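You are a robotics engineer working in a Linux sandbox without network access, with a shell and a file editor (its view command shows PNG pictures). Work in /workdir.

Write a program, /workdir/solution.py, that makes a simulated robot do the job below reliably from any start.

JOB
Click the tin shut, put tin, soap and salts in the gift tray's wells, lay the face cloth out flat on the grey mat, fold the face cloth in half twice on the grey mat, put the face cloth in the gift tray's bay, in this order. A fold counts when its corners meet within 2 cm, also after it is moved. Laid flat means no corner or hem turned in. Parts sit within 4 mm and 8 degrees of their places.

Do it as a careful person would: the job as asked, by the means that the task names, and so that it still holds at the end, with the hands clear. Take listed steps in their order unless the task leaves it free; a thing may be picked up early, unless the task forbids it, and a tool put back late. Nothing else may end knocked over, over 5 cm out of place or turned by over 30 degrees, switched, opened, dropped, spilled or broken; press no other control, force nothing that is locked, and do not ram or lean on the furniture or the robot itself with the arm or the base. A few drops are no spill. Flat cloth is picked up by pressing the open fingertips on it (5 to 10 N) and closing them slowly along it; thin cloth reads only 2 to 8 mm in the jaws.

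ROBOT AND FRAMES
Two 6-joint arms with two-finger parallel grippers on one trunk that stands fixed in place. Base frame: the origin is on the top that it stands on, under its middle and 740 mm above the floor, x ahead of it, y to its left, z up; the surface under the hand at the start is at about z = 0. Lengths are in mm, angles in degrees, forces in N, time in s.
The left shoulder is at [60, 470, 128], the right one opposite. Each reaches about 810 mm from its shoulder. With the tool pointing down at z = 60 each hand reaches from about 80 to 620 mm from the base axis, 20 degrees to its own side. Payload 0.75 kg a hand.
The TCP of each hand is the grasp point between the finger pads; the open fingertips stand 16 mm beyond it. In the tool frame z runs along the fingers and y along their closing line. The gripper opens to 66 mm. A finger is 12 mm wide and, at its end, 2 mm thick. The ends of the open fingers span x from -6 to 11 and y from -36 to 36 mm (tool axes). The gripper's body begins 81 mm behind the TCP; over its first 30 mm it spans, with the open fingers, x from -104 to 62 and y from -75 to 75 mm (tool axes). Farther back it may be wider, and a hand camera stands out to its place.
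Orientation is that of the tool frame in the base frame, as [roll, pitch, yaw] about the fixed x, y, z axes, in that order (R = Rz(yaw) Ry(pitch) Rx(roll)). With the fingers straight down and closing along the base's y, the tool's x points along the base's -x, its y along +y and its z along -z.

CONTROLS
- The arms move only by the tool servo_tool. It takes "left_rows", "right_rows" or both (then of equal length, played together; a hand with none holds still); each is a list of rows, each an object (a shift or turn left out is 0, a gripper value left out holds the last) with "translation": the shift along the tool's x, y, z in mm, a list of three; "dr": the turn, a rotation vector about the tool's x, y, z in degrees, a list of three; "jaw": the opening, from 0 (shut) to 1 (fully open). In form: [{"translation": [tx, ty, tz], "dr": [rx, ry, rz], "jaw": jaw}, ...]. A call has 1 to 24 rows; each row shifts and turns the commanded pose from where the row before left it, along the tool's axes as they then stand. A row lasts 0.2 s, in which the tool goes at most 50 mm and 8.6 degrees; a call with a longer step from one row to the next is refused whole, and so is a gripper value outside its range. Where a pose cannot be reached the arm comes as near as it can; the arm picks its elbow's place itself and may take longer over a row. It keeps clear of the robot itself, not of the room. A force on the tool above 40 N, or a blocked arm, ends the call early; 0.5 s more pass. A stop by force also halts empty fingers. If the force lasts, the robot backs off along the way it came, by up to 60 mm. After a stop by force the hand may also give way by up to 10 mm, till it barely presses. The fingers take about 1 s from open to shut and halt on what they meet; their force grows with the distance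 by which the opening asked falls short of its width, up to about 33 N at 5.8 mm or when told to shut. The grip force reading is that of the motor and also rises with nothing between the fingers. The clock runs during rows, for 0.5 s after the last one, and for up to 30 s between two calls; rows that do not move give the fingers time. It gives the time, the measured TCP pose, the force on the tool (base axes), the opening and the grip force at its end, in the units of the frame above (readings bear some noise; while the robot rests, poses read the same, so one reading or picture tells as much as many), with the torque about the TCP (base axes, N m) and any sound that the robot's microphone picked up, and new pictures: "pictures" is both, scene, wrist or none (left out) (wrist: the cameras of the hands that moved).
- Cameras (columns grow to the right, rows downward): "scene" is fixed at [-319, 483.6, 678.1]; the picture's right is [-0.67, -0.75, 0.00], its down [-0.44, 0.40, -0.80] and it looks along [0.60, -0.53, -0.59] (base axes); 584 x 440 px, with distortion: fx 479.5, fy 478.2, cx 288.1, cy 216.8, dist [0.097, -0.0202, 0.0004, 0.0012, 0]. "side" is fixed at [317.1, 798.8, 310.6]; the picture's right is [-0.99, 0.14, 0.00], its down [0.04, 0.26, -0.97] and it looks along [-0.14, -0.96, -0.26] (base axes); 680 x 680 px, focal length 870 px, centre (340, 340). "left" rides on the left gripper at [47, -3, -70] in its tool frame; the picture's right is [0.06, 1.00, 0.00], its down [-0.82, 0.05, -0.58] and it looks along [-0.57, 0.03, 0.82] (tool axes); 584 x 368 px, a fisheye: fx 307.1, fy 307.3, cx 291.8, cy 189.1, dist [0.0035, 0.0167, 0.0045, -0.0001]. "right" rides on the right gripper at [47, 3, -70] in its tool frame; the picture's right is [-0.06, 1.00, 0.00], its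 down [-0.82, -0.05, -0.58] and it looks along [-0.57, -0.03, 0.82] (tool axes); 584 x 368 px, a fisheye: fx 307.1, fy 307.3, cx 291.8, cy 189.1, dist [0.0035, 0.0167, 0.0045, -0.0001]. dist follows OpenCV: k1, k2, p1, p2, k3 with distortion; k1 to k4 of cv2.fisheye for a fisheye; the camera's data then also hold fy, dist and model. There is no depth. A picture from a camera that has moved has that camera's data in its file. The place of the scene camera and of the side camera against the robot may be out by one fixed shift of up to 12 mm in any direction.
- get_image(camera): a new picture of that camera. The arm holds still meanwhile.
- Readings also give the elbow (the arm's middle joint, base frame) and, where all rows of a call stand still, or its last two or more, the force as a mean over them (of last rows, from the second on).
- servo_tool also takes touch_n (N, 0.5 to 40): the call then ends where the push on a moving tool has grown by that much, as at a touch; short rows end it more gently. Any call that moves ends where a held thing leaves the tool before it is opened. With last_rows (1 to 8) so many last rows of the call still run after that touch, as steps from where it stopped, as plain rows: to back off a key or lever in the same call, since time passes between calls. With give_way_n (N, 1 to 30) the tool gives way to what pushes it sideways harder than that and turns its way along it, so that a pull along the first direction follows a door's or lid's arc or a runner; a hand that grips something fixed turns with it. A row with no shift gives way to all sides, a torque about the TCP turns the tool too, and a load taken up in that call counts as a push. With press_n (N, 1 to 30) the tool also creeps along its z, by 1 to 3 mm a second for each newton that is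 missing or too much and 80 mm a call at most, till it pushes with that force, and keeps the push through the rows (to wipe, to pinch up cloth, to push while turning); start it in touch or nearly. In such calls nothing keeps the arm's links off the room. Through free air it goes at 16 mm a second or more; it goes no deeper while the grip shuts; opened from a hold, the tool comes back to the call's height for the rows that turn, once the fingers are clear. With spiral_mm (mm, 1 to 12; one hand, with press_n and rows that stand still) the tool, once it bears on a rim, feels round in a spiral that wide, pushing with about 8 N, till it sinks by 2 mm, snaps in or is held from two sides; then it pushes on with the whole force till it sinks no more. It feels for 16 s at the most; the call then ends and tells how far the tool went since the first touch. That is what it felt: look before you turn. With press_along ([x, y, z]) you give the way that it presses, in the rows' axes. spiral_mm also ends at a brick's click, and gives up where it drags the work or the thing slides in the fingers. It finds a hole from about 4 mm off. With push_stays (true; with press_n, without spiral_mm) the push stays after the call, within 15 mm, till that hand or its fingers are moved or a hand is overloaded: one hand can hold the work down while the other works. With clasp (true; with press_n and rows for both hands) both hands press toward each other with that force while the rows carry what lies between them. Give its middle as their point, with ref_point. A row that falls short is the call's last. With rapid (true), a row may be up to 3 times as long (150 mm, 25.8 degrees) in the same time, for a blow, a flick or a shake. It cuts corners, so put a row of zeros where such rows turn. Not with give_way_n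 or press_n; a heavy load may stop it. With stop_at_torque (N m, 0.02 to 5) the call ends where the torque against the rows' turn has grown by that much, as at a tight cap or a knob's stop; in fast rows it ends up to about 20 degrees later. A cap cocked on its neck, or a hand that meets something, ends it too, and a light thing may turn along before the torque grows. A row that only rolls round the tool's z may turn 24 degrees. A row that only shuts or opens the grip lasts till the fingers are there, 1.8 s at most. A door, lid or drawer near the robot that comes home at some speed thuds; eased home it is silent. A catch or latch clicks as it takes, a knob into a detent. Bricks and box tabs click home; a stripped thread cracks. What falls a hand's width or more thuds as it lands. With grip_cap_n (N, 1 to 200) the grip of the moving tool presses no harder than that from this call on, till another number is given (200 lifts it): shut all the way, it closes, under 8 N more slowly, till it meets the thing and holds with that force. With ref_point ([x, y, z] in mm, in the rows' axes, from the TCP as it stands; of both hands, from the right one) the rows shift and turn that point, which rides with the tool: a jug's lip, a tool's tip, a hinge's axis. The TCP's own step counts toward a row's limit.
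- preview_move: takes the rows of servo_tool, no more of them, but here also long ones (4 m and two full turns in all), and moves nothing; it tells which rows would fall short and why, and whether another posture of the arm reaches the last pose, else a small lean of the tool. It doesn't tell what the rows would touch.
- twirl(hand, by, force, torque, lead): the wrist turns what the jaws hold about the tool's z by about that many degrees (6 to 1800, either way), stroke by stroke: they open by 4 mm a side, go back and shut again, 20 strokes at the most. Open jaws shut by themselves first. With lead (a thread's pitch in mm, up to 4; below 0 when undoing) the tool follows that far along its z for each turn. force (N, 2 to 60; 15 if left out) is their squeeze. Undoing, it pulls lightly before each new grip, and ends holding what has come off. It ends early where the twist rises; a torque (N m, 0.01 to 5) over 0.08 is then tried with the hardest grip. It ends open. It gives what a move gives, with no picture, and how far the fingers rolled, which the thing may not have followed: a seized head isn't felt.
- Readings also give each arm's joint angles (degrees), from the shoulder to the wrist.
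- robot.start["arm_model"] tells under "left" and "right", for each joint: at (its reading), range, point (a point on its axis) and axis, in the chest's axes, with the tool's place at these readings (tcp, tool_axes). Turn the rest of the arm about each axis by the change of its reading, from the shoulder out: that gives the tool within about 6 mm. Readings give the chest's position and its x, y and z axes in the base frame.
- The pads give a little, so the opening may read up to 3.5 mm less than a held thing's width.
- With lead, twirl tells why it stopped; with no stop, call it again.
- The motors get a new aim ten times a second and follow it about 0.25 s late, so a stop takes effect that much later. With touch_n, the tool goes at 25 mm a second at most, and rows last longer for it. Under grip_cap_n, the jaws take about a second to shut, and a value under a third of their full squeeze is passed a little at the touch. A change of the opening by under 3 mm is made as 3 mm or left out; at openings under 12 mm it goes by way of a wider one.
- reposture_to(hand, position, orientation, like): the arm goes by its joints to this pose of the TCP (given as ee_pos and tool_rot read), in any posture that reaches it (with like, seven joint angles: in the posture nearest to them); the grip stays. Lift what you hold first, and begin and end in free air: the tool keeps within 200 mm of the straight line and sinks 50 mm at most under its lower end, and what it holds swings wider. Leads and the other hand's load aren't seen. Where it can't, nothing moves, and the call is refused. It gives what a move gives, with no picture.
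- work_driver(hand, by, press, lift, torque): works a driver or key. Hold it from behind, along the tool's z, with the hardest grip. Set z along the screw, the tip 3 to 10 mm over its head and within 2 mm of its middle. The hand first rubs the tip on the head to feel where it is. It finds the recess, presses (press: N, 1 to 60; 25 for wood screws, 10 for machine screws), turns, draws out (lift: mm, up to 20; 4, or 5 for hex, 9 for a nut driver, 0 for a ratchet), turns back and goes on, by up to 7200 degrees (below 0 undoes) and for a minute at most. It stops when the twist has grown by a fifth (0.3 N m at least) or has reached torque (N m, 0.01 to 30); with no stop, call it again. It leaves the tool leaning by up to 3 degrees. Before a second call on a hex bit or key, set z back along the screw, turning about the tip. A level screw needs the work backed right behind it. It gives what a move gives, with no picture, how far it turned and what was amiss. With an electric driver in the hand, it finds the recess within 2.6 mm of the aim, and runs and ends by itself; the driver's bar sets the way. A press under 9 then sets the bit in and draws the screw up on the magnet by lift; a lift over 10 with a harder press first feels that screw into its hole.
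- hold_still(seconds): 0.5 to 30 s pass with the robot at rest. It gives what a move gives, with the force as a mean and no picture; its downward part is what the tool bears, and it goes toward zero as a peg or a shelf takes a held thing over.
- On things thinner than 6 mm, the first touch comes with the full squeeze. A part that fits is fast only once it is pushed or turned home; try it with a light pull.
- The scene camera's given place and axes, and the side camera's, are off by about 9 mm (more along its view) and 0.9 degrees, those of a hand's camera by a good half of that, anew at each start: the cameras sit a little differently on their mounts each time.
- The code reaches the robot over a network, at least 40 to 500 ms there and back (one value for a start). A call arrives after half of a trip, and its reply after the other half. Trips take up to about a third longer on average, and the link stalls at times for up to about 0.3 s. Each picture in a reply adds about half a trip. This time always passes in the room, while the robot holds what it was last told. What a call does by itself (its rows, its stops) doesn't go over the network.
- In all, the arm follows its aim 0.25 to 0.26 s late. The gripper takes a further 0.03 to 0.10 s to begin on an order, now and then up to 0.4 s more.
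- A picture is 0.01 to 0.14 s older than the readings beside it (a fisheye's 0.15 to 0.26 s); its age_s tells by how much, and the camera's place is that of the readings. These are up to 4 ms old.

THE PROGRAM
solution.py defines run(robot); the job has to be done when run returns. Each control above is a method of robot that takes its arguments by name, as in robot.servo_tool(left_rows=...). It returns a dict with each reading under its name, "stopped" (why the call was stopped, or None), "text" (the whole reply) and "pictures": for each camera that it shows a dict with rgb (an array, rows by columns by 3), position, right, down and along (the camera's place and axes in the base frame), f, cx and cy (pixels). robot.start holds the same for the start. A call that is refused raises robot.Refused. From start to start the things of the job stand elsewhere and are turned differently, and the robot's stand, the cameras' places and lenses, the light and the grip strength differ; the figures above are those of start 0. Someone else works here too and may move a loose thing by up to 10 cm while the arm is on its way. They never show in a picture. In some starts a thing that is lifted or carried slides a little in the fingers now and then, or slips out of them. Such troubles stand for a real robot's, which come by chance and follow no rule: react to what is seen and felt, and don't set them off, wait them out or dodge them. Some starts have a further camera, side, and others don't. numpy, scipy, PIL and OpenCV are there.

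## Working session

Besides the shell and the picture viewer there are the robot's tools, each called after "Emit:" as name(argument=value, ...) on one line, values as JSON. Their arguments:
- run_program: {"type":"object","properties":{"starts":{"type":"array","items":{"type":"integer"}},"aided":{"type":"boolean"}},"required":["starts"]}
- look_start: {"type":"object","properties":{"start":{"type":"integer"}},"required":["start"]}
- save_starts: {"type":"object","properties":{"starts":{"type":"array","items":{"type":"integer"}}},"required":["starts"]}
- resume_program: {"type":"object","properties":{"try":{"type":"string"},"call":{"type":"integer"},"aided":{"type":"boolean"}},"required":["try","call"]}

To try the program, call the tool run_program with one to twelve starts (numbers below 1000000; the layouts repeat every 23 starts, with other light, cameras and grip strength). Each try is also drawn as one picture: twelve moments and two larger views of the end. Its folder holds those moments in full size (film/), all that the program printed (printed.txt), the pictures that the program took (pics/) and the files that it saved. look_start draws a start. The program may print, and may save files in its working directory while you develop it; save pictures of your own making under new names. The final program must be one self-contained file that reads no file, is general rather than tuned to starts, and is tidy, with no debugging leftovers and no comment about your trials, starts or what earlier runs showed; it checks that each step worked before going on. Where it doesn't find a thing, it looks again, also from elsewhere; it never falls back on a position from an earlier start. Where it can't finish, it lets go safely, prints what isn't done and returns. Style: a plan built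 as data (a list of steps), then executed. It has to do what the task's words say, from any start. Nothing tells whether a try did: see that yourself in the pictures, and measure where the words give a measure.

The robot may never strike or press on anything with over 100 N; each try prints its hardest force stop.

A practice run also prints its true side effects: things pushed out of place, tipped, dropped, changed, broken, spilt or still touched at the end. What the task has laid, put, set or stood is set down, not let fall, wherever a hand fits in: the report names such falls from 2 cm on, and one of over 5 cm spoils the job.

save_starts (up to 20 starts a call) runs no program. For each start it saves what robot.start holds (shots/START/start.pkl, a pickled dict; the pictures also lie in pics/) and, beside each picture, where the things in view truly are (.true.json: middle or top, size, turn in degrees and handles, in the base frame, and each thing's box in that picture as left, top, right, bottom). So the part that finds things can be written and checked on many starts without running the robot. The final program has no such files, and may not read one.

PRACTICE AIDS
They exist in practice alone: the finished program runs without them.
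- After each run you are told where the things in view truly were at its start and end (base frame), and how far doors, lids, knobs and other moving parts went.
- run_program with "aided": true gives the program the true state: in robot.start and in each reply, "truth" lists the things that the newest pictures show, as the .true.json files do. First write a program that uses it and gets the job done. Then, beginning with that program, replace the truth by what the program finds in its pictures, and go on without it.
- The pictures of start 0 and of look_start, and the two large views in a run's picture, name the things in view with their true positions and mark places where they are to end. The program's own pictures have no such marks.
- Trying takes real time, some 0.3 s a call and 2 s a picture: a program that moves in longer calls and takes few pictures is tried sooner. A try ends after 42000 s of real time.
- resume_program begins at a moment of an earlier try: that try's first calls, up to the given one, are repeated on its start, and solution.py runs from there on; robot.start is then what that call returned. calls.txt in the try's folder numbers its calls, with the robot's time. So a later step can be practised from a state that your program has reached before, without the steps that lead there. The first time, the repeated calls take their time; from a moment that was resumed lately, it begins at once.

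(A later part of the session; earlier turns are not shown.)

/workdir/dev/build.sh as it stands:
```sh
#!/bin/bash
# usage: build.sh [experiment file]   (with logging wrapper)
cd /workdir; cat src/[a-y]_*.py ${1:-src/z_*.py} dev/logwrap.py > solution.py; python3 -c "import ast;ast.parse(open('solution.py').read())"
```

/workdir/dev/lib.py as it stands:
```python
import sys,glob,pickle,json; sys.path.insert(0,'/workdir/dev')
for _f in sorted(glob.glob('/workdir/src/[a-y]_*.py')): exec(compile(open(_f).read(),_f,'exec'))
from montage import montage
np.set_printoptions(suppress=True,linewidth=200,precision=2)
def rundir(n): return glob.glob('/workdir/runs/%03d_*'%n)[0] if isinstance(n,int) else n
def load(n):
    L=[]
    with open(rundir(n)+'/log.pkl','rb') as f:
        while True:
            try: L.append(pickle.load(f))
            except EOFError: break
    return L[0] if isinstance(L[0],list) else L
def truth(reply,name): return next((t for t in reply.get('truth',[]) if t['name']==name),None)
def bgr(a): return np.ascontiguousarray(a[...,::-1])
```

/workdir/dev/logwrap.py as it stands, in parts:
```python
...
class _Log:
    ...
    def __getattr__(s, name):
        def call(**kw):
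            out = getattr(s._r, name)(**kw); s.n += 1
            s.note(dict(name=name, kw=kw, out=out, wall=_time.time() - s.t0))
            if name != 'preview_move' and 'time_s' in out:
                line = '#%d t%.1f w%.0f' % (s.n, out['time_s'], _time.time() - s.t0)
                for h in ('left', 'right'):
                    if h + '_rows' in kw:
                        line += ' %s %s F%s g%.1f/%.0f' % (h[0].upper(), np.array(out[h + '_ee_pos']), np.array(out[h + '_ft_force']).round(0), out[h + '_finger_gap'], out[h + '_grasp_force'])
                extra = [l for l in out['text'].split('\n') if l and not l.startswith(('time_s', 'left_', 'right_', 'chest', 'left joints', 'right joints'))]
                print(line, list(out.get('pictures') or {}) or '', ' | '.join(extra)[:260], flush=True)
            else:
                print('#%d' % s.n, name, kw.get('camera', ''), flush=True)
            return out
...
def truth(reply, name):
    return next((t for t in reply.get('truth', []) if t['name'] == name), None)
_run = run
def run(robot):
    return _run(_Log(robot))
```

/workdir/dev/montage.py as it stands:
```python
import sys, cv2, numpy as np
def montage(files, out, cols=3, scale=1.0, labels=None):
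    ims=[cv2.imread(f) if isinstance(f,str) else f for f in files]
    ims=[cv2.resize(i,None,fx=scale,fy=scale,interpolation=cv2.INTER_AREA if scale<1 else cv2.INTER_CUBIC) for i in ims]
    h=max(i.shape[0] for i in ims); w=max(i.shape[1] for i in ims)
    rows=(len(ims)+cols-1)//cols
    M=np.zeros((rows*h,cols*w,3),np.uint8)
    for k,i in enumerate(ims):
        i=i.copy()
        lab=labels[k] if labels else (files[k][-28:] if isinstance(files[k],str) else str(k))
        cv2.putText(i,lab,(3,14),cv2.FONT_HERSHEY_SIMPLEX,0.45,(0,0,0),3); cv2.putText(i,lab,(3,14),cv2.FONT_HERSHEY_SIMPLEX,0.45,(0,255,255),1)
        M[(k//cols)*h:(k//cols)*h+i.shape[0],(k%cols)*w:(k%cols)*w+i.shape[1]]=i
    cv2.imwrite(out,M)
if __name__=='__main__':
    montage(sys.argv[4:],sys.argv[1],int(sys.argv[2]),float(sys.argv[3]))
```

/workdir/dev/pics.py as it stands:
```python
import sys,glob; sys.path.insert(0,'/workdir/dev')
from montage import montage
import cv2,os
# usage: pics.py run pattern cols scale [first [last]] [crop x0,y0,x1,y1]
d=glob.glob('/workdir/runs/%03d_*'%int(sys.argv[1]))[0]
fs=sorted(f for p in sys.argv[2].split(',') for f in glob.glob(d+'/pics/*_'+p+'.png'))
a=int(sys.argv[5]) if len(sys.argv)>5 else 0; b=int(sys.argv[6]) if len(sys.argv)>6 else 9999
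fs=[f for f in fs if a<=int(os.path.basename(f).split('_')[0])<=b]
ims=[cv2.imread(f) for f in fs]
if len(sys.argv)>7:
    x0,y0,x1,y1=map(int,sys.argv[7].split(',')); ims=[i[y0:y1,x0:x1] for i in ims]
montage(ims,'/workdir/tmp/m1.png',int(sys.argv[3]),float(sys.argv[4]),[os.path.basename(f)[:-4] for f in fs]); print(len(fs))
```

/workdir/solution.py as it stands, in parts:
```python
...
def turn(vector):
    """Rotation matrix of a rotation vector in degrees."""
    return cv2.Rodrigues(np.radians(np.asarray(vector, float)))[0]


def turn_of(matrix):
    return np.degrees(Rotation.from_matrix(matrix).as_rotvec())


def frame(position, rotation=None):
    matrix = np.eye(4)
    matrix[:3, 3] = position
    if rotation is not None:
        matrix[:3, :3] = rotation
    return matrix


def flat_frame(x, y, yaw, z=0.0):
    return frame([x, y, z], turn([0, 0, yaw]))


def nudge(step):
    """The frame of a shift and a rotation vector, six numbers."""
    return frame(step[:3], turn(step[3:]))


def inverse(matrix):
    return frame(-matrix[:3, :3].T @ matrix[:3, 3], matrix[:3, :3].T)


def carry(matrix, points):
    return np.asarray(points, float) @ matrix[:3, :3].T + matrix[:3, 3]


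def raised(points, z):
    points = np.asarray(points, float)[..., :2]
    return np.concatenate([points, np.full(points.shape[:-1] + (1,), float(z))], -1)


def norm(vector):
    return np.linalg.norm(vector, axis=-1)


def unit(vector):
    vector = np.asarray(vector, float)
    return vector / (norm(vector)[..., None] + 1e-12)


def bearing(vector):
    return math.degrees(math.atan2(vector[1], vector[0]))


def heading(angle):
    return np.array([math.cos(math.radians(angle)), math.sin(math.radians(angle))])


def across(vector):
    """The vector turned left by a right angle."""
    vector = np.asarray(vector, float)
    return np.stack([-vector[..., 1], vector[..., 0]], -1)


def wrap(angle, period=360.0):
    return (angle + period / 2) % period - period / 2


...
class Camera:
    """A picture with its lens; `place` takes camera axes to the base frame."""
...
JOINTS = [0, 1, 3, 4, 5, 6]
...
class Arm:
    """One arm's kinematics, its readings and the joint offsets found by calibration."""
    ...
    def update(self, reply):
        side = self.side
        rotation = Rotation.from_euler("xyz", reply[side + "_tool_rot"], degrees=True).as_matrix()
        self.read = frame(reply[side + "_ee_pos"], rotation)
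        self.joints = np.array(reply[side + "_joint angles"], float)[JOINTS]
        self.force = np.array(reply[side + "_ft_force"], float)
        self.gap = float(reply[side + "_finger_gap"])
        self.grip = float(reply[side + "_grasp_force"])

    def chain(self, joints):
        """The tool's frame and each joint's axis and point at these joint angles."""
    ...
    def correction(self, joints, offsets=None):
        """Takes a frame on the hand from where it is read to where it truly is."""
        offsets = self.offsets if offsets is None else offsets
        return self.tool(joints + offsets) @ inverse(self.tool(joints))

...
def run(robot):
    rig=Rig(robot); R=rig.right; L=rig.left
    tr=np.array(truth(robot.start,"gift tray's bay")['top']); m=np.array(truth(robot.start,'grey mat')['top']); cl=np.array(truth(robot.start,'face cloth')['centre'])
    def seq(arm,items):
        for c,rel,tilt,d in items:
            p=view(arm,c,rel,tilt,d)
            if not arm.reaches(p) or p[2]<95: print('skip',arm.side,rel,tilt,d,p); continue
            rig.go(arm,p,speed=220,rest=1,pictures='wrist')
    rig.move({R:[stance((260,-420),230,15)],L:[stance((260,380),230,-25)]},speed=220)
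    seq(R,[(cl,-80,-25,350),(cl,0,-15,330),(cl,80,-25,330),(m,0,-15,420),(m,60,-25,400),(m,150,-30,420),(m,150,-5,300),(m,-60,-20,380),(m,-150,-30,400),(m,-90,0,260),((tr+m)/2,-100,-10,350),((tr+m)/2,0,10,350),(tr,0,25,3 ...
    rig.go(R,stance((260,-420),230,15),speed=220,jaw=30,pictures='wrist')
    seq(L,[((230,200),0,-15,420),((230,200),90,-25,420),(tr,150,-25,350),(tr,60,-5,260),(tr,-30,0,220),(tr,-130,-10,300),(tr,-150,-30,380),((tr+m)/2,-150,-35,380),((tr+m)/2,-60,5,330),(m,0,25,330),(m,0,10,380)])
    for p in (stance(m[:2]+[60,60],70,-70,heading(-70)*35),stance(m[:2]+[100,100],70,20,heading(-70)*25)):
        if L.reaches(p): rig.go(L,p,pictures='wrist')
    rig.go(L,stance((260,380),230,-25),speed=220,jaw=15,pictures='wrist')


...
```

```bash
cd /workdir
python3 - <<'E'
s=open('dev/logwrap.py').read()
s=s.replace("""def run(robot):
    return _run(_Log(robot))""","""def run(robot):
    import sys, traceback
    real = sys.stdout; sys.stdout = open('trace.txt', 'w', buffering=1); log = _Log(robot)
    try:
        return _run(log)
    except BaseException:
        traceback.print_exc(file=sys.stdout); raise
    finally:
        sys.stdout.close(); sys.stdout = real
        print('wall %.0f s' % (_time.time() - log.t0), '|', ' / '.join(l.strip() for l in open('trace.txt') if l.startswith('!'))[:1500])""")
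open('dev/logwrap.py','w').write(s)
E
cat > src/c_edges.py <<'E'


# ---------------------------------------------------------------- known shapes in pictures

def line_edge(start, end, spacing):
    """Points along a line, each with the normal to its right: rows of x, y, nx, ny."""
    start, end = np.asarray(start, float), np.asarray(end, float)
    count = max(2, round(norm(end - start) / spacing))
    points = start + (end - start) * ((np.arange(count) + 0.5) / count)[:, None]
    return np.c_[points, np.tile(-across(unit(end - start)), (count, 1))]


def box_corners(centre, size):
    return np.asarray(centre, float) + np.array([[-1, -1], [1, -1], [1, 1], [-1, 1]]) * np.asarray(size) / 2


def box_edge(centre, size, spacing):
    corners = box_corners(centre, size)
    return np.vstack([line_edge(a, b, spacing)[1:-1] for a, b in zip(corners, np.roll(corners, -1, 0))])


def ring_edge(centre, radius, spacing):
    angles = np.linspace(0, 2 * np.pi, round(2 * np.pi * radius / spacing), endpoint=False)
    normals = np.c_[np.cos(angles), np.sin(angles)]
    return np.c_[np.asarray(centre) + radius * normals, normals]


def brightness(rgb):
    return 100 * np.log(rgb[..., :2].astype(np.float32).mean(2) + 15)


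def warmth(rgb):
    rgb = rgb.astype(np.float32)
    return 300 * (rgb[..., 0] - rgb[..., 2]) / (rgb.sum(2) + 20)


def robot_mask(rgb):
    """The robot's dark parts in a picture."""
    smooth = cv2.GaussianBlur(rgb, (0, 0), 1.2).astype(np.float32)
    top = smooth.max(2)
    dark = (top < 0.4 * np.percentile(top, 90)) & (smooth[..., 0] - smooth[..., 2] < 6 + 0.22 * top)
    return cv2.morphologyEx(dark.astype(np.uint8), cv2.MORPH_OPEN, np.ones((7, 7), np.uint8)) > 0


def clear_mask(rgb, margin=4):
    """Where a picture shows the scene, clear of the robot and of the picture's border."""
    clear = np.pad(~robot_mask(rgb), 1)
    return ndimage.binary_erosion(clear, np.ones((3, 3)), margin)[1:-1, 1:-1]


def sample(image, pixels, order=1):
    return ndimage.map_coordinates(image, [pixels[..., 1], pixels[..., 0]], order=order)


def feel_edges(signal, clear, pixels, normals, reach):
    """For each pixel the steepest rise of the signal along its normal: the place and a weight."""
    steps = np.arange(-reach - 1, reach + 1.01, 0.5)
    line = pixels[:, None] + steps[None, :, None] * normals[:, None]
    values = np.mean([sample(signal, line + side * across(normals)[:, None]) for side in (-1.5, 0, 1.5)], 0)
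    rise = (values[:, 2:] - values[:, :-2]) * sample(clear.astype(np.uint8), line, 0)[:, 1:-1]
    best, index = rise[:, 1:-1].argmax(1) + 1, np.arange(len(pixels))
    before, peak, after = (rise[index, best + k] for k in (-1, 0, 1))
    good = (peak >= np.maximum(before, after)) & (peak > 1.2) & (before * after > 0)
    offset = steps[best + 1] + 0.25 * np.clip((before - after) / (before - 2 * peak + after - 1e-9), -1, 1)
    return pixels + offset[:, None] * normals, good * np.clip(peak / 6, 0, 1)


def picture_normals(project, points, normals, tangents):
    """Pixels of edge points and the edges' normals in the picture."""
    pixels = project(points)
    sideways = across(unit(project(points + 0.3 * tangents) - pixels))
    return pixels, sideways * np.sign(((project(points + 0.3 * normals) - pixels) * sideways).sum(1))[:, None]


class Fit:
    """A shape's frame in camera axes, with how sure it is and how much of the shape agreed."""

    def __init__(self, local, information, agreed, share):
        self.local, self.information, self.agreed, self.share = local, information, agreed, share


class Outline:
    """A flat thing's edges at height z in its own frame; the signal rises along their normals."""

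    def __init__(self, edges, z, signal, period):
        self.edges, self.z, self.signal, self.period = edges, z, signal, period
        self.points, self.normals = raised(edges, z), raised(edges[:, 2:], 0)
        self.tangents = raised(across(edges[:, 2:]), 0)

    def fit(self, camera, place, reach=12, hidden=None):
        """Refine the thing's frame `place` against the picture, in all six degrees of freedom."""
        signal = cv2.GaussianBlur(self.signal(camera.rgb), (0, 0), 0.7)
        clear = clear_mask(camera.rgb) if hidden is None else clear_mask(camera.rgb) & ~hidden
        first, step = inverse(camera.place) @ place, np.zeros(6)
        slack = np.array([15, 15, 15, 3, 3, 3]) * reach / 12

        def project(points, step):
            return camera.project(carry(nudge(step) @ first, points))

        for span in [span for span in (12, 12, 8, 5, 3, 2, 2) if span <= reach]:
            pixels, normals = picture_normals(lambda p: project(p, step), self.points, self.normals, self.tangents)
            found, weights = feel_edges(signal, clear, pixels, normals, span)
            solved = least_squares(
                lambda s: np.r_[weights * ((project(self.points, s) - found) * normals).sum(1), s / slack],
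                step, loss="cauchy", f_scale=span / 5, max_nfev=15)
            step = solved.x
        misses = np.abs(((project(self.points, step) - found) * normals).sum(1))
        agreed = int(((weights > 0.25) & (misses < 0.7)).sum())
        in_view = sample(clear.astype(np.uint8), pixels, 0).sum()
        return Fit(nudge(step) @ first, solved.jac[:-6].T @ solved.jac[:-6], agreed, agreed / max(in_view, 1))

    def search(self, camera, count=3):
        """The likeliest frames of the thing on the table, from a plan view of the picture."""
        plan = PlanView((250, 0), (900, 1200), 3.0)
        clear = plan.draw(camera, clear_mask(camera.rgb).astype(np.float32), self.z) > 0.99
        signal = plan.draw(camera, cv2.GaussianBlur(self.signal(camera.rgb), (0, 0), 0.9), self.z)
        slope = np.stack([cv2.Sobel(signal, cv2.CV_32F, *order) / 8 for order in ((1, 0), (0, 1))], -1)
        slope *= (ndimage.binary_erosion(clear) / np.maximum(norm(slope), 8))[..., None]
        rises = [cv2.GaussianBlur(cv2.dilate(np.maximum(slope @ heading(30 * k).astype(np.float32), 0) ** 3,
                                             np.ones((3, 3))), (0, 0), 1.0) for k in range(12)]
        rises = np.pad([rise - cv2.GaussianBlur(rise, (0, 0), 8) for rise in rises], ((0, 0), (90, 90), (90, 90)))
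        rows, columns = clear.shape
        found = []
        for yaw in np.arange(0, self.period, 3.0):
            spin = turn([0, 0, yaw])[:2, :2]
            cells = np.round(self.edges[::2, :2] @ spin.T / plan.cell).astype(int) + 90
            normals = self.edges[::2, 2:] @ spin.T
            bins = np.round(np.degrees(np.arctan2(normals[:, 1], normals[:, 0])) / 30).astype(int) % 12
            score = sum(rises[k, y:y + rows:2, x:x + columns:2] for k, (x, y) in zip(bins, cells))
            row, column = np.unravel_index(score.argmax(), score.shape)
            found.append((score.max(), *plan.point((2 * column, 2 * row)), yaw))
        chosen = []
        for _, x, y, yaw in sorted(found, reverse=True):
            if all(abs(wrap(yaw - other[2], self.period)) > 12 for other in chosen):
                chosen.append((x, y, yaw))
        return [flat_frame(*best) for best in chosen[:count]]

    def find(self, camera):
        """The best fit anywhere in the picture, or None."""
        best = max((self.fit(camera, place) for place in self.search(camera)), key=lambda fit: fit.agreed)
        return best if best.share > 0.55 and best.agreed > 0.3 * len(self.edges) else None


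class PlanView:
    """A grid on the table: columns run along the base's x, rows along its y."""

    def __init__(self, centre, size, cell):
        self.cell = cell
        self.corner = np.asarray(centre[:2], float) - np.asarray(size) / 2
        columns, rows = (np.arange(round(length / cell)) for length in size)
        self.grid = self.point(np.stack(np.meshgrid(columns, rows), -1))

    def point(self, cells):
        return self.corner + np.asarray(cells, float) * self.cell

    def cells(self, points):
        return (np.asarray(points, float)[..., :2] - self.corner) / self.cell

    def draw(self, camera, image, z):
        pixels = camera.pixels(raised(self.grid, z)).astype(np.float32)
        return cv2.remap(image, pixels[..., 0], pixels[..., 1], cv2.INTER_LINEAR)


TRAY_SIZE, TRAY_TOP, BAY_FLOOR = (220, 300), 24.0, 6.0
BAY_CENTRE, BAY_SIZE = (0, -41), (208, 206)
TIN_WELL, SOAP_WELL, SALTS_WELL = (-67, 106), (7, 106), (76, 106)
MAT_SIZE = (380, 360)

TRAY = Outline(np.vstack([box_edge(BAY_CENTRE, BAY_SIZE, 5), box_edge((0, 0), TRAY_SIZE, 8) * [1, 1, -1, -1],
                          ring_edge(TIN_WELL, 26, 4), box_edge(SOAP_WELL, (43, 63), 4),
                          ring_edge(SALTS_WELL, 13.2, 4)]), TRAY_TOP, brightness, 360)
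MAT = Outline(box_edge((0, 0), MAT_SIZE, 6), 0.0, warmth, 180)
E
cat > dev/t2.py <<'E'
exec(open('/workdir/dev/lib.py').read())
import time
out={}
for d in sorted(glob.glob('runs/004_*')):
    L=load(d); T={}
    for l in L:
        for t in l['out'].get('truth',[]): T[t['name']]=t
    tray=flat_frame(*T['gift tray']['centre'][:2],T['gift tray']['yaw']); mat=flat_frame(*T['grey mat']['top'][:2],0)
    obs=[]; line=''
    for i,l in enumerate(L):
        for h,p in (l['out'].get('pictures') or {}).items():
            if h not in('left','right'): continue
            c=Camera(p); q=np.array(l['out'][h+'_joint angles'])[JOINTS]
            for name,O,F in (('tray',TRAY,tray),('mat',MAT,mat)):
                px=c.pixels(carry(F,O.points)); vis=sample(clear_mask(c.rgb).astype(np.uint8),px,0).mean()
                if vis<.3: continue
                t0=time.time(); f=O.find(c); dt=time.time()-t0
                if f is None: line+=' %s%d:%s(%.2f)none'%(h[0],i,name[0],vis); continue
                P=c.place@f.local; e=norm(P[:2,3]-F[:2,3]); ey=wrap(bearing(P[:,0])-bearing(F[:,0]),O.period)
                if e>60 or abs(ey)>10: line+=' %s%d:%s(%.2f)WRONG[%.2f %d]'%(h[0],i,name[0],vis,f.share,f.agreed); continue
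                if name=='mat' and abs(wrap(bearing(P[:,0])))>90: f.local=f.local@flat_frame(0,0,180)
                obs.append(dict(i=i,h=h,name=name,q=q,given=c.given,local=f.local,info=f.information,agreed=f.agreed,share=f.share,e=e))
    print(d,len(obs),'dt %.2f'%dt,'maxerr',max(o['e'] for o in obs).round(),'share',np.percentile([o['share'] for o in obs],[0,10,50]),line,flush=True)
    out[d]=dict(obs=obs,tray=tray,mat=mat,start={k:v for k,v in L[0]['out'].items() if k!='pictures'})
pickle.dump(out,open('tmp/obs.pkl','wb'))
E
time python3 dev/t2.py
```

```text
runs/004_start1 27 dt 1.03 maxerr 36.0 share [0.58 0.69 0.86]  r0:m(0.35)none r12:t(0.82)none r12:m(0.39)none l14:m(0.50)WRONG[0.99 132] l15:m(0.49)WRONG[0.66 88] l17:m(0.61)WRONG[0.64 75] l18:m(0.71)none l19:m(0.93)WRONG[0.55 123] l21:m(0.71)WRONG[0.65 121] l22:m(0.68)none l25:m(0.35)WRONG[0.95 94]
runs/004_start11 24 dt 1.04 maxerr 19.0 share [0.56 0.78 0.91]  r0:t(0.40)none r0:m(0.47)WRONG[0.91 102] r6:t(0.40)none r13:m(0.45)none r15:m(0.31)none l16:m(0.31)none l23:t(0.30)none l27:m(0.32)WRONG[1.00 75]
runs/004_start14 27 dt 0.99 maxerr 23.0 share [0.67 0.72 0.88]  l0:t(0.53)none r11:m(0.41)WRONG[0.69 80] r13:m(0.37)none l14:m(0.45)WRONG[0.77 88] l15:m(0.40)none l17:m(0.36)none l18:m(0.42)WRONG[0.64 88] l22:t(0.31)none l22:m(0.61)WRONG[0.64 94] l25:m(0.35)WRONG[0.87 75]
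runs/004_start15 25 dt 1.07 maxerr 38.0 share [0.58 0.65 0.87]  l0:m(0.32)none r2:m(0.32)none r4:m(0.33)none r11:m(0.68)WRONG[0.63 93] r12:m(0.50)none r13:m(0.45)none l15:m(0.47)none l16:m(0.45)none l17:m(0.37)none l18:m(0.61)none l19:m(0.77)none l20:m(0.74)none l22:m(0.59)WRONG[0.61 92] l23:t(0.35)none l23:m(0.56)none l24:m(0.69)WRONG[0.58 78] l25:m(0.34)none l26:t(0.32)none l26:m(0.34)none
runs/004_start17 27 dt 0.86 maxerr 38.0 share [0.69 0.77 0.88]  r0:m(0.36)none r9:m(0.68)WRONG[0.63 107] r10:t(0.31)none r11:t(0.31)none r11:m(0.46)WRONG[0.72 74] r13:m(0.49)WRONG[0.76 77] r15:m(0.34)none l16:m(0.42)none l17:m(0.37)none l24:t(0.33)none l24:m(0.61)WRONG[0.60 91] l26:m(0.32)WRONG[1.00 73] l27:m(0.34)none
runs/004_start19 25 dt 0.90 maxerr 38.0 share [0.71 0.78 0.94]  r0:m(0.36)WRONG[1.00 91] r11:m(0.51)WRONG[0.78 105] r14:m(0.38)WRONG[1.00 101] l15:m(0.39)WRONG[1.00 96] l25:m(0.31)WRONG[1.00 77] l26:m(0.31)WRONG[1.00 74]
runs/004_start3 27 dt 1.06 maxerr 27.0 share [0.69 0.81 0.93]  r0:m(0.47)WRONG[1.00 117] r9:t(0.30)none l16:m(0.33)WRONG[0.98 89] l23:t(0.32)none l24:m(0.51)WRONG[0.87 89] l28:t(0.55)none
runs/004_start8 27 dt 0.48 maxerr 14.0 share [0.56 0.64 0.87]  r0:t(0.30)none r0:m(0.45)none r2:m(0.36)none r13:m(0.52)none r14:m(0.49)none r15:m(0.32)none l16:m(0.45)none l17:m(0.45)none l19:m(0.43)WRONG[0.61 73] l21:m(0.76)none l23:m(0.66)WRONG[0.58 101] l24:m(0.68)none l25:m(0.74)none l26:m(0.36)none l27:m(0.35)none l28:m(0.32)none
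real	3m40.966s
user	3m34.889s
sys	0m2.870s
```

```bash
cd /workdir; cat > dev/t3.py <<'E'
exec(open('/workdir/dev/lib.py').read())
D=pickle.load(open('tmp/obs.pkl','rb'))
def logf(T): return np.r_[T[:3,3],turn_of(T[:3,:3])]
allres=[]
for d,S in D.items():
    arms={h:Arm(h,S['start']) for h in('left','right')}; obs=[o for o in S['obs'] if o['share']>.68]
    for o in obs:
        cov=np.linalg.inv(o['info']+np.diag([1e-3]*3+[1e-2]*3))*0.6**2+np.diag([.7]*3+[.15]*3)**2
        o['W']=np.linalg.cholesky(np.linalg.inv(cov)).T
        a=arms[o['h']]; T,A,P=a.chain(o['q']); 
        o['arm']=np.array([norm(P[2,:2]-P[1,:2])*np.sign((P[2,:2]-P[1,:2])@(P[4,:2]-P[1,:2])),norm(P[4,:2]-P[1,:2]),norm(P[4,:2]-P[2,:2])])
    for sag in (0,1):
        def res(v,show=False):
            out=[]; raw=[]
            for o in obs:
                k=0 if o['h']=='left' else 14; a=arms[o['h']]; off=v[k:k+6].copy()
                off[1]+=sag*v[k+12]*(o['arm'][1]-350)/200; off[2]+=sag*v[k+13]*(o['arm'][2]-270)/100
                cam=a.correction(o['q'],off)@o['given']@nudge(v[k+6:k+12])
                F=S['tray']@flat_frame(*v[28:31]) if o['name']=='tray' else S['mat']@flat_frame(*v[31:34])
                e=logf(inverse(cam)@F@inverse(o['local'])); out.append(o['W']@e)
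                c=o['local'][:3,3]; raw.append(np.r_[cam[:3,:3]@(e[:3]+np.cross(np.radians(e[3:]),c)),cam[:3,:3]@e[3:]])
            if show: return np.array(raw),np.array(out)
            pr=np.tile([2.5]*6+[4]*3+[.5]*3+[.5,.5],2)
            return np.r_[np.ravel(out),v[:28]/pr]
        r=least_squares(res,np.zeros(34),loss='soft_l1',f_scale=2); raw,wh=res(r.x,True)
        print(d[-7:],'sag',sag,'L',r.x[:6].round(1),r.x[6:9].round(1),r.x[12:14].round(2),'R',r.x[14:20].round(1),r.x[20:23].round(1),r.x[26:28].round(2),'tray',r.x[28:31].round(1),'mat',r.x[31:].round(1),'chi %.2f'%np.sqrt((wh**2).mean()),'med',np.median(abs(raw),0).round(1))
E
python3 dev/t3.py
```

```text
_start1 sag 0 L [ 1.   0.4 -0.3 -2.3  1.4  1.1] [-0.2  0.4 -1.4] [-0. -0.] R [-0.1  0.2 -0.5 -0.3  2.2  0.5] [1.7 0.4 1. ] [-0. -0.] tray [-0.5  3.9 -0.3] mat [-4.5 -1.9 -0.3] chi 3.02 med [0.6 0.5 0.5 0.2 0.2 0.1]
_start1 sag 1 L [ 1.   0.4 -0.3 -2.3  1.4  1. ] [-0.2  0.4 -1.3] [-0.09 -0.22] R [-0.2  0.2 -0.4 -0.3  2.2  0.5] [1.7 0.4 1. ] [-0.03 -0.22] tray [-0.7  3.6 -0.4] mat [-4.3 -2.  -0.3] chi 3.02 med [0.6 0.5 0.4 0.2 0.2 0.1]
start11 sag 0 L [-0.7  0.7 -0.3  0.5  0.2  0.4] [-0.8  6.4  9.5] [-0. -0.] R [ 0.6  0.6 -0.3 -2.4 -0.9 -1.3] [-4.6 -0.6  4.6] [ 0. -0.] tray [1.8 2.  0.7] mat [ 4.1 -0.5  0.3] chi 0.80 med [0.5 0.5 0.3 0.1 0.1 0.1]
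start11 sag 1 L [-0.6  0.6 -0.2  0.5  0.3  0.5] [-0.8  6.3  9.9] [ 0.17 -0.1 ] R [ 0.8  0.5 -0.1 -2.4 -0.9 -1.2] [-4.5 -0.5  4.7] [ 0.14 -0.33] tray [1.2 1.5 0.7] mat [ 3.2 -0.7  0.3] chi 0.76 med [0.6 0.5 0.4 0.1 0.1 0.1]
start14 sag 0 L [-0.3 -0.2  0.4  1.2 -0.5  0.7] [ 3.2 -2.3  7.8] [-0. -0.] R [-1.4 -0.7  0.6  3.5  0.2  0.2] [ 1.3 -2.6 -5. ] [-0.  0.] tray [ 1.3 -0.6  0.1] mat [-1.8  1.8 -0.2] chi 0.94 med [0.5 0.6 0.6 0.2 0.2 0.1]
start14 sag 1 L [-0.3 -0.3  0.4  1.2 -0.5  0.7] [ 3.2 -2.3  8. ] [0.17 0.04] R [-1.4 -0.8  0.6  3.6  0.2  0.3] [ 1.3 -2.6 -4.9] [0.1  0.32] tray [ 1.6 -0.4  0. ] mat [-2.2  1.7 -0.2] chi 0.93 med [0.4 0.6 0.6 0.2 0.2 0.1]
start15 sag 0 L [ 0.1 -0.   0.1  1.3 -2.3  2.5] [ 5.4  5.  -0.4] [ 0. -0.] R [-0.9  0.3 -1.   0.2  2.1 -2.8] [-3.5 -0.5 -5.2] [-0. -0.] tray [ 0.7 -6.5 -0.8] mat [ 3.  -2.9 -0.6] chi 0.85 med [0.6 0.7 0.5 0.2 0.2 0.1]
start15 sag 1 L [ 0.2 -0.1  0.1  1.3 -2.3  2.6] [ 5.3  5.  -0.3] [ 0.08 -0.13] R [-0.8  0.1 -0.7  0.2  2.  -2.7] [-3.5 -0.5 -5.1] [ 0.13 -0.31] tray [-0.1 -6.1 -0.8] mat [ 2.3 -3.3 -0.6] chi 0.83 med [0.7 0.6 0.3 0.1 0.2 0.1]
start17 sag 0 L [-0.3  0.4 -0.1  0.1  0.2  5. ] [ 1.  -1.6  2.7] [-0.  0.] R [ 1.8  0.8 -1.1 -4.9 -0.2  1.4] [ 0.2 -1.4 -3.1] [ 0. -0.] tray [-0.2 -0.6 -0.1] mat [ 1.2 -0.9  0.2] chi 0.80 med [0.3 0.4 0.7 0.1 0.1 0.1]
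start17 sag 1 L [-0.3  0.5 -0.1  0.1  0.2  5. ] [ 1.1 -1.5  2.7] [-0.04 -0.32] R [ 1.8  0.9 -1.2 -4.9 -0.2  1.4] [ 0.3 -1.4 -3.1] [-0.1  -0.19] tray [-0.3 -1.  -0.1] mat [ 1.6 -0.7  0.2] chi 0.78 med [0.4 0.4 0.6 0.1 0.1 0.1]
start19 sag 0 L [-0.7 -0.2  0.5  0.9 -0.4  3.8] [-3.5  3.5  8.6] [0. 0.] R [-0.4 -0.5  0.6  2.2 -1.7 -1. ] [4.5 1.7 8.9] [ 0. -0.] tray [ 1.1 -0.8  0.6] mat [2.3 1.1 0.2] chi 2.66 med [0.6 0.6 0.4 0.1 0.1 0.1]
start19 sag 1 L [-0.6 -0.2  0.5  0.9 -0.3  3.8] [-3.5  3.5  8.9] [ 0.13 -0.4 ] R [-0.4 -0.5  0.6  2.2 -1.6 -1. ] [4.5 1.8 9. ] [0.15 0.19] tray [ 1.1 -0.7  0.6] mat [2.1 0.8 0.2] chi 2.64 med [0.6 0.6 0.3 0.1 0.1 0.1]
_start3 sag 0 L [ 0.9  0.5 -0.3 -2.4 -2.8  0.5] [4.3 5.3 1.2] [-0.  0.] R [-0.4  0.2 -0.3  0.7 -1.8  2.1] [ 0.8 -0.8  1.3] [-0. -0.] tray [-1.2  9.  -0. ] mat [ 8.3 -0.3 -0.1] chi 0.69 med [0.3 1.1 0.4 0.1 0.1 0. ]
_start3 sag 1 L [ 1.   0.6 -0.4 -2.4 -2.7  0.6] [4.3 5.3 1.3] [-0.01 -0.15] R [-0.4 -0.   0.1  0.7 -1.8  2.2] [ 0.6 -0.8  1.4] [ 0.18 -0.52] tray [-0.4  9.  -0.1] mat [ 7.8 -1.1 -0.1] chi 0.63 med [0.4 1.  0.3 0.1 0.1 0.1]
_start8 sag 0 L [-0.3 -0.1 -0.  -0.  -0.2  1.7] [  0.2   0.2 -10.7] [ 0. -0.] R [-0.1  0.3  0.2  0.7 -1.2 -1.5] [-2.3 -0.5 -2.9] [0. 0.] tray [ 2.3 -0.1  0.5] mat [2.7 1.4 0.3] chi 0.77 med [0.5 0.8 0.5 0.1 0.1 0. ]
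_start8 sag 1 L [-0.2 -0.1  0.1 -0.  -0.2  1.7] [  0.2   0.2 -10.6] [ 0.07 -0.08] R [-0.1  0.3  0.3  0.7 -1.2 -1.4] [-2.2 -0.5 -2.9] [ 0.09 -0.35] tray [1.8 0.2 0.5] mat [2.1 1.2 0.3] chi 0.76 med [0.6 0.7 0.4 0.1 0.1 0. ]
```

```bash
cd /workdir; cat > dev/t4.py <<'E'
exec(open('/workdir/dev/t3.py').read().replace("for sag in (0,1):","for sag in (0,):").replace("        print(d[-7:]","        S['v']=r.x\n        if 0: print(d[-7:]"))
ims=[];labs=[]; mounts={}
for d,S in D.items():
    L=load(d)
    for h,k in (('left',0),('right',14)):
        pics=[l['out'] for l in L[1:] if h in (l['out'].get('pictures') or {}) and l['out'][h+'_finger_gap']>65]
        a=Arm(h,S['start']); rel=[]
        for o in pics: a.update(o); rel.append(inverse(a.read)@Camera(o['pictures'][h]).given)
        rel=np.array(rel); M=frame(rel[:,:3,3].mean(0),Rotation.from_matrix(rel[:,:3,:3]).mean().as_matrix())
        print(d[-7:],h,'given mount',M[:3,3],rel[:,:3,3].std(0),turn_of(M[:3,:3]),'true',(M@nudge(S['v'][k+6:k+12]))[:3,3])
        c=Camera(pics[0]['pictures'][h]); c.rgb=np.median([o['pictures'][h]['rgb'] for o in pics],0).astype(np.uint8); c.place=M@nudge(S['v'][k+6:k+12])
        mounts[d,h]=(c,pics[0][h+'_finger_gap'])
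        row=[]
        for sgn in (-1,1):
            X,Z=np.meshgrid(np.arange(-25,25,.25),np.arange(-25,25,.25)); P=np.stack([X,0*X+sgn*33,Z],-1); uv=c.pixels(P).astype(np.float32)
            im=cv2.remap(c.rgb,uv[...,0],uv[...,1],cv2.INTER_CUBIC); im=np.clip(im*1.6,0,255).astype(np.uint8); cv2.line(im,(0,164),(200,164),(0,255,0),1); cv2.line(im,(100,0),(100,200),(0,255,0),1); row.append(im)
        ims.append(bgr(np.hstack(row))); labs.append(d[-7:]+h)
montage(ims,'tmp/m1.png',4,1,labs); pickle.dump({k:(dict(rgb=c.rgb,focal=c.focal,centre=c.centre,dist=c.dist,place=c.place),g) for k,(c,g) in mounts.items()},open('tmp/mounts.pkl','wb'))
E
python3 dev/t4.py
```

```text
_start1 left given mount [ 47.11  -2.77 -69.62] [0.83 0.93 0.24] [-28.08 -26.48  83.57] true [ 47.57  -3.   -70.95]
_start1 right given mount [ 46.91   2.71 -69.61] [0.74 0.96 0.24] [-26.81 -28.55  90.2 ] true [ 45.87   4.38 -69.04]
start11 left given mount [ 47.4   -2.93 -70.23] [0.98 0.84 0.36] [-28.09 -26.45  83.62] true [ 36.7   -3.06 -66.13]
start11 right given mount [ 47.48   3.   -69.46] [0.78 0.89 0.27] [-26.87 -28.55  90.18] true [ 45.61  -1.76 -65.33]
start14 left given mount [ 47.51  -2.96 -70.2 ] [0.95 0.88 0.32] [-28.06 -26.43  83.66] true [ 45.11   0.36 -62.44]
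start14 right given mount [ 47.34   2.99 -69.46] [0.69 1.02 0.25] [-26.89 -28.5   90.24] true [ 52.23   4.61 -72.09]
start15 left given mount [ 47.18  -2.97 -69.77] [1.01 1.12 0.33] [-28.08 -26.44  83.69] true [ 43.67   2.62 -72.98]
start15 right given mount [ 47.19   2.48 -69.71] [0.89 0.75 0.33] [-26.9  -28.53  90.27] true [ 50.77  -0.81 -73.66]
start17 left given mount [ 47.37  -2.94 -70.19] [0.86 0.91 0.33] [-28.09 -26.46  83.67] true [ 47.15  -1.88 -67.08]
start17 right given mount [ 47.42   2.85 -69.55] [0.63 0.86 0.25] [-26.87 -28.55  90.23] true [ 50.3    3.24 -71.28]
start19 left given mount [ 47.45  -2.96 -70.22] [0.82 0.81 0.32] [-28.07 -26.45  83.75] true [ 39.42  -5.96 -65.2 ]
start19 right given mount [ 47.25   2.92 -69.5 ] [0.7  0.82 0.35] [-26.89 -28.55  90.27] true [ 40.48   7.02 -63.24]
_start3 left given mount [ 47.15  -3.01 -69.77] [0.94 1.14 0.24] [-28.09 -26.43  83.62] true [ 42.38   1.61 -71.87]
_start3 right given mount [ 47.21   2.59 -69.6 ] [0.97 0.89 0.41] [-26.86 -28.54  90.19] true [ 47.09   3.42 -68.07]
_start8 left given mount [ 47.3   -2.9  -70.13] [0.78 0.85 0.3 ] [-28.07 -26.45  83.67] true [ 53.27  -3.02 -78.97]
_start8 right given mount [ 47.37   2.68 -69.65] [0.66 0.78 0.18] [-26.89 -28.52  90.27] true [ 49.64   0.55 -71.75]
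```

View /workdir/tmp/m1.png

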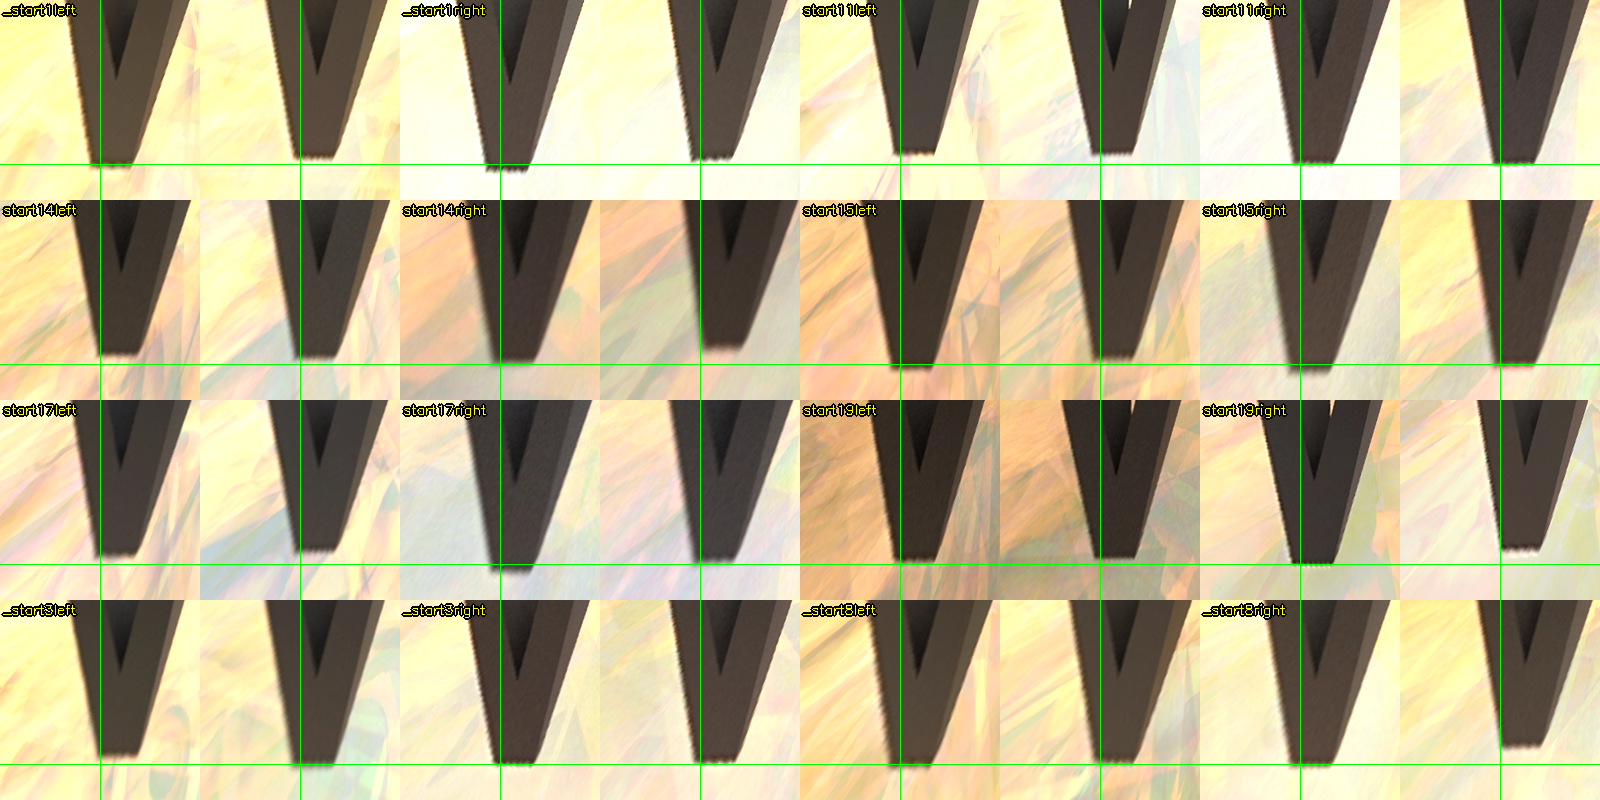

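```bash
cd /workdir; cat > dev/t5.py <<'E'
exec(open('/workdir/dev/lib.py').read())
D=pickle.load(open('tmp/obs.pkl','rb')); MM=pickle.load(open('tmp/mounts.pkl','rb'))
def logf(T): return np.r_[T[:3,3],turn_of(T[:3,:3])]
M0={'left':frame([47.3,-2.9,-70],turn([-28.08,-26.45,83.66])),'right':frame([47.3,2.9,-70],turn([-26.88,-28.53,90.24]))}
def fingers(g,gap):
    P=[];N=[];T=[]
    for s in (-1,1):
        a=np.array([g[0],s*gap/2,g[1]]); b=np.array([g[2],s*gap/2,g[1]]); a2=np.array([g[3],s*gap/2,-25]); b1=np.array([g[4],s*(gap/2+g[5]),g[1]]); b2=np.array([g[6],s*(gap/2+g[7]),-25])
        for p,q,n,k in ((a,a2,[-1,0,0],12),(a,b,[0,0,1],7),(b1,b2,[1,0,0],12)):
            t=np.linspace(.2,.8,k) if k==7 else np.linspace(.12,1,k)
            P+=list(p+(q-p)*t[:,None]); N+=[n]*k; T+=[unit(q-p)]*k
    return np.array(P),np.array(N,float),np.array(T)
g0=np.array([-1.5,15,8.7,-7.3,8.5,2,19,10.])
cams={}
for d,S in D.items():
    L=load(d); arms={h:Arm(h,S['start']) for h in('left','right')}; obs=[o for o in S['obs'] if o['share']>.68]
    for o in obs:
        cov=np.linalg.inv(o['info']+np.diag([1e-3]*3+[1e-2]*3))*0.6**2+np.diag([.7]*3+[.15]*3)**2
        o['W']=np.linalg.cholesky(np.linalg.inv(cov)).T; a=arms[o['h']]; a.update(L[o['i']]['out']); o['read']=a.read
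    line=d[-7:]
    for mode in (0,1):
        def res(v,show=False):
            out=[]
            for o in obs:
                k=0 if o['h']=='left' else 12; a=arms[o['h']]
                cam=a.correction(o['q'],v[k:k+6])@(o['given'] if mode==0 else o['read']@M0[o['h']])@nudge(v[k+6:k+12])
                F=S['tray']@flat_frame(*v[24:27]) if o['name']=='tray' else S['mat']@flat_frame(*v[27:30])
                out.append(o['W']@logf(inverse(cam)@F@inverse(o['local'])))
            if show: return np.array(out)
            return np.r_[np.ravel(out),v[:24]/np.tile([2.5]*6+[5]*3+[.5]*3,2)]
        r=least_squares(res,np.zeros(30),loss='soft_l1',f_scale=2); wh=res(r.x,True)
        line+=' mode %d med|chi| %.3f tray %s mat %s'%(mode,np.mean(np.minimum(abs(wh),2)),r.x[24:27].round(1),r.x[27:].round(1))
    print(line)
    for h,k in (('left',0),('right',12)):
        c=Camera(L[0]['out']['pictures'][h]); c.rgb=MM[d,h][0]['rgb']; c.place=M0[h]@nudge(r.x[k+6:k+12]); cams[d,h]=(c,MM[d,h][1])
g=g0.copy(); V=np.zeros((len(cams),6))
for span in (6,3,2):
    ms=[]
    for (c,gap),v in zip(cams.values(),V):
        P,N,T=fingers(g,gap); pr=lambda p:c.project(carry(inverse(c.place@nudge(v)),p))
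        px,n=picture_normals(pr,P,N,T); sig=cv2.GaussianBlur(c.rgb.max(2).astype(np.float32),(0,0),.7)
        f,w=feel_edges(sig,np.ones(sig.shape,bool),px,n,span); ms.append((f,n,w))
    def res(x):
        out=[]
        for (c,gap),v,(f,n,w) in zip(cams.values(),x[8:].reshape(-1,6),ms):
            out+=[w*((c.project(carry(inverse(c.place@nudge(v)),fingers(x[:8],gap)[0]))-f)*n).sum(1)/.3,v/np.array([1,1,1,.15,.15,.15])]
        return np.r_[np.concatenate(out),(x[:8]-g0)/5]
    r=least_squares(res,np.r_[g,V.ravel()],loss='soft_l1'); g=r.x[:8]; V=r.x[8:].reshape(-1,6); print(g,np.median(abs(r.fun))*.3,V.std(0))
E
python3 dev/t5.py
```

```text
_start1 mode 0 med|chi| 0.654 tray [-0.5  3.9 -0.3] mat [-4.5 -1.9 -0.3] mode 1 med|chi| 0.662 tray [ 0.3  4.7 -0.3] mat [-5.1 -1.  -0.3]
start11 mode 0 med|chi| 0.576 tray [1.8 2.  0.7] mat [ 4.1 -0.6  0.3] mode 1 med|chi| 0.591 tray [3.4 1.9 0.7] mat [ 5.4 -1.8  0.4]
start14 mode 0 med|chi| 0.740 tray [ 1.3 -0.6  0.1] mat [-1.8  1.7 -0.2] mode 1 med|chi| 0.751 tray [ 0.1 -0.3  0.1] mat [-0.8  0.7 -0.2]
start15 mode 0 med|chi| 0.627 tray [ 0.7 -6.5 -0.8] mat [ 3.  -2.9 -0.6] mode 1 med|chi| 0.629 tray [ 1.6 -5.8 -0.8] mat [ 3.1 -1.7 -0.6]
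start17 mode 0 med|chi| 0.603 tray [-0.2 -0.6 -0.1] mat [ 1.2 -0.9  0.2] mode 1 med|chi| 0.635 tray [-1.5 -0.5 -0.1] mat [ 2.  -1.8  0.2]
start19 mode 0 med|chi| 0.638 tray [ 1.1 -0.8  0.6] mat [2.3 1.  0.2] mode 1 med|chi| 0.640 tray [-0.  -1.5  0.6] mat [3.5 0.1 0.2]
_start3 mode 0 med|chi| 0.545 tray [-1.2  9.1 -0. ] mat [ 8.3 -0.3 -0.1] mode 1 med|chi| 0.568 tray [-2.2 10.4 -0.1] mat [ 9.4  0.6 -0.2]
_start8 mode 0 med|chi| 0.594 tray [ 2.3 -0.2  0.5] mat [2.7 1.4 0.3] mode 1 med|chi| 0.573 tray [ 3.4 -0.9  0.5] mat [4.1 1.4 0.3]
[-1.74 15.4   8.22 -8.54  8.65  0.29 18.71 11.32] 0.0970763258707198 [0.68 0.87 0.83 0.38 0.31 0.28]
[-1.76 15.2   8.05 -8.58  8.81 -0.44 18.9  10.46] 0.09469057555601955 [0.75 0.98 0.81 0.46 0.34 0.3 ]
[-1.76 15.16  8.61 -8.57  8.83 -0.5  18.89 10.44] 0.09620918533739665 [0.74 0.99 0.81 0.46 0.33 0.3 ]
```

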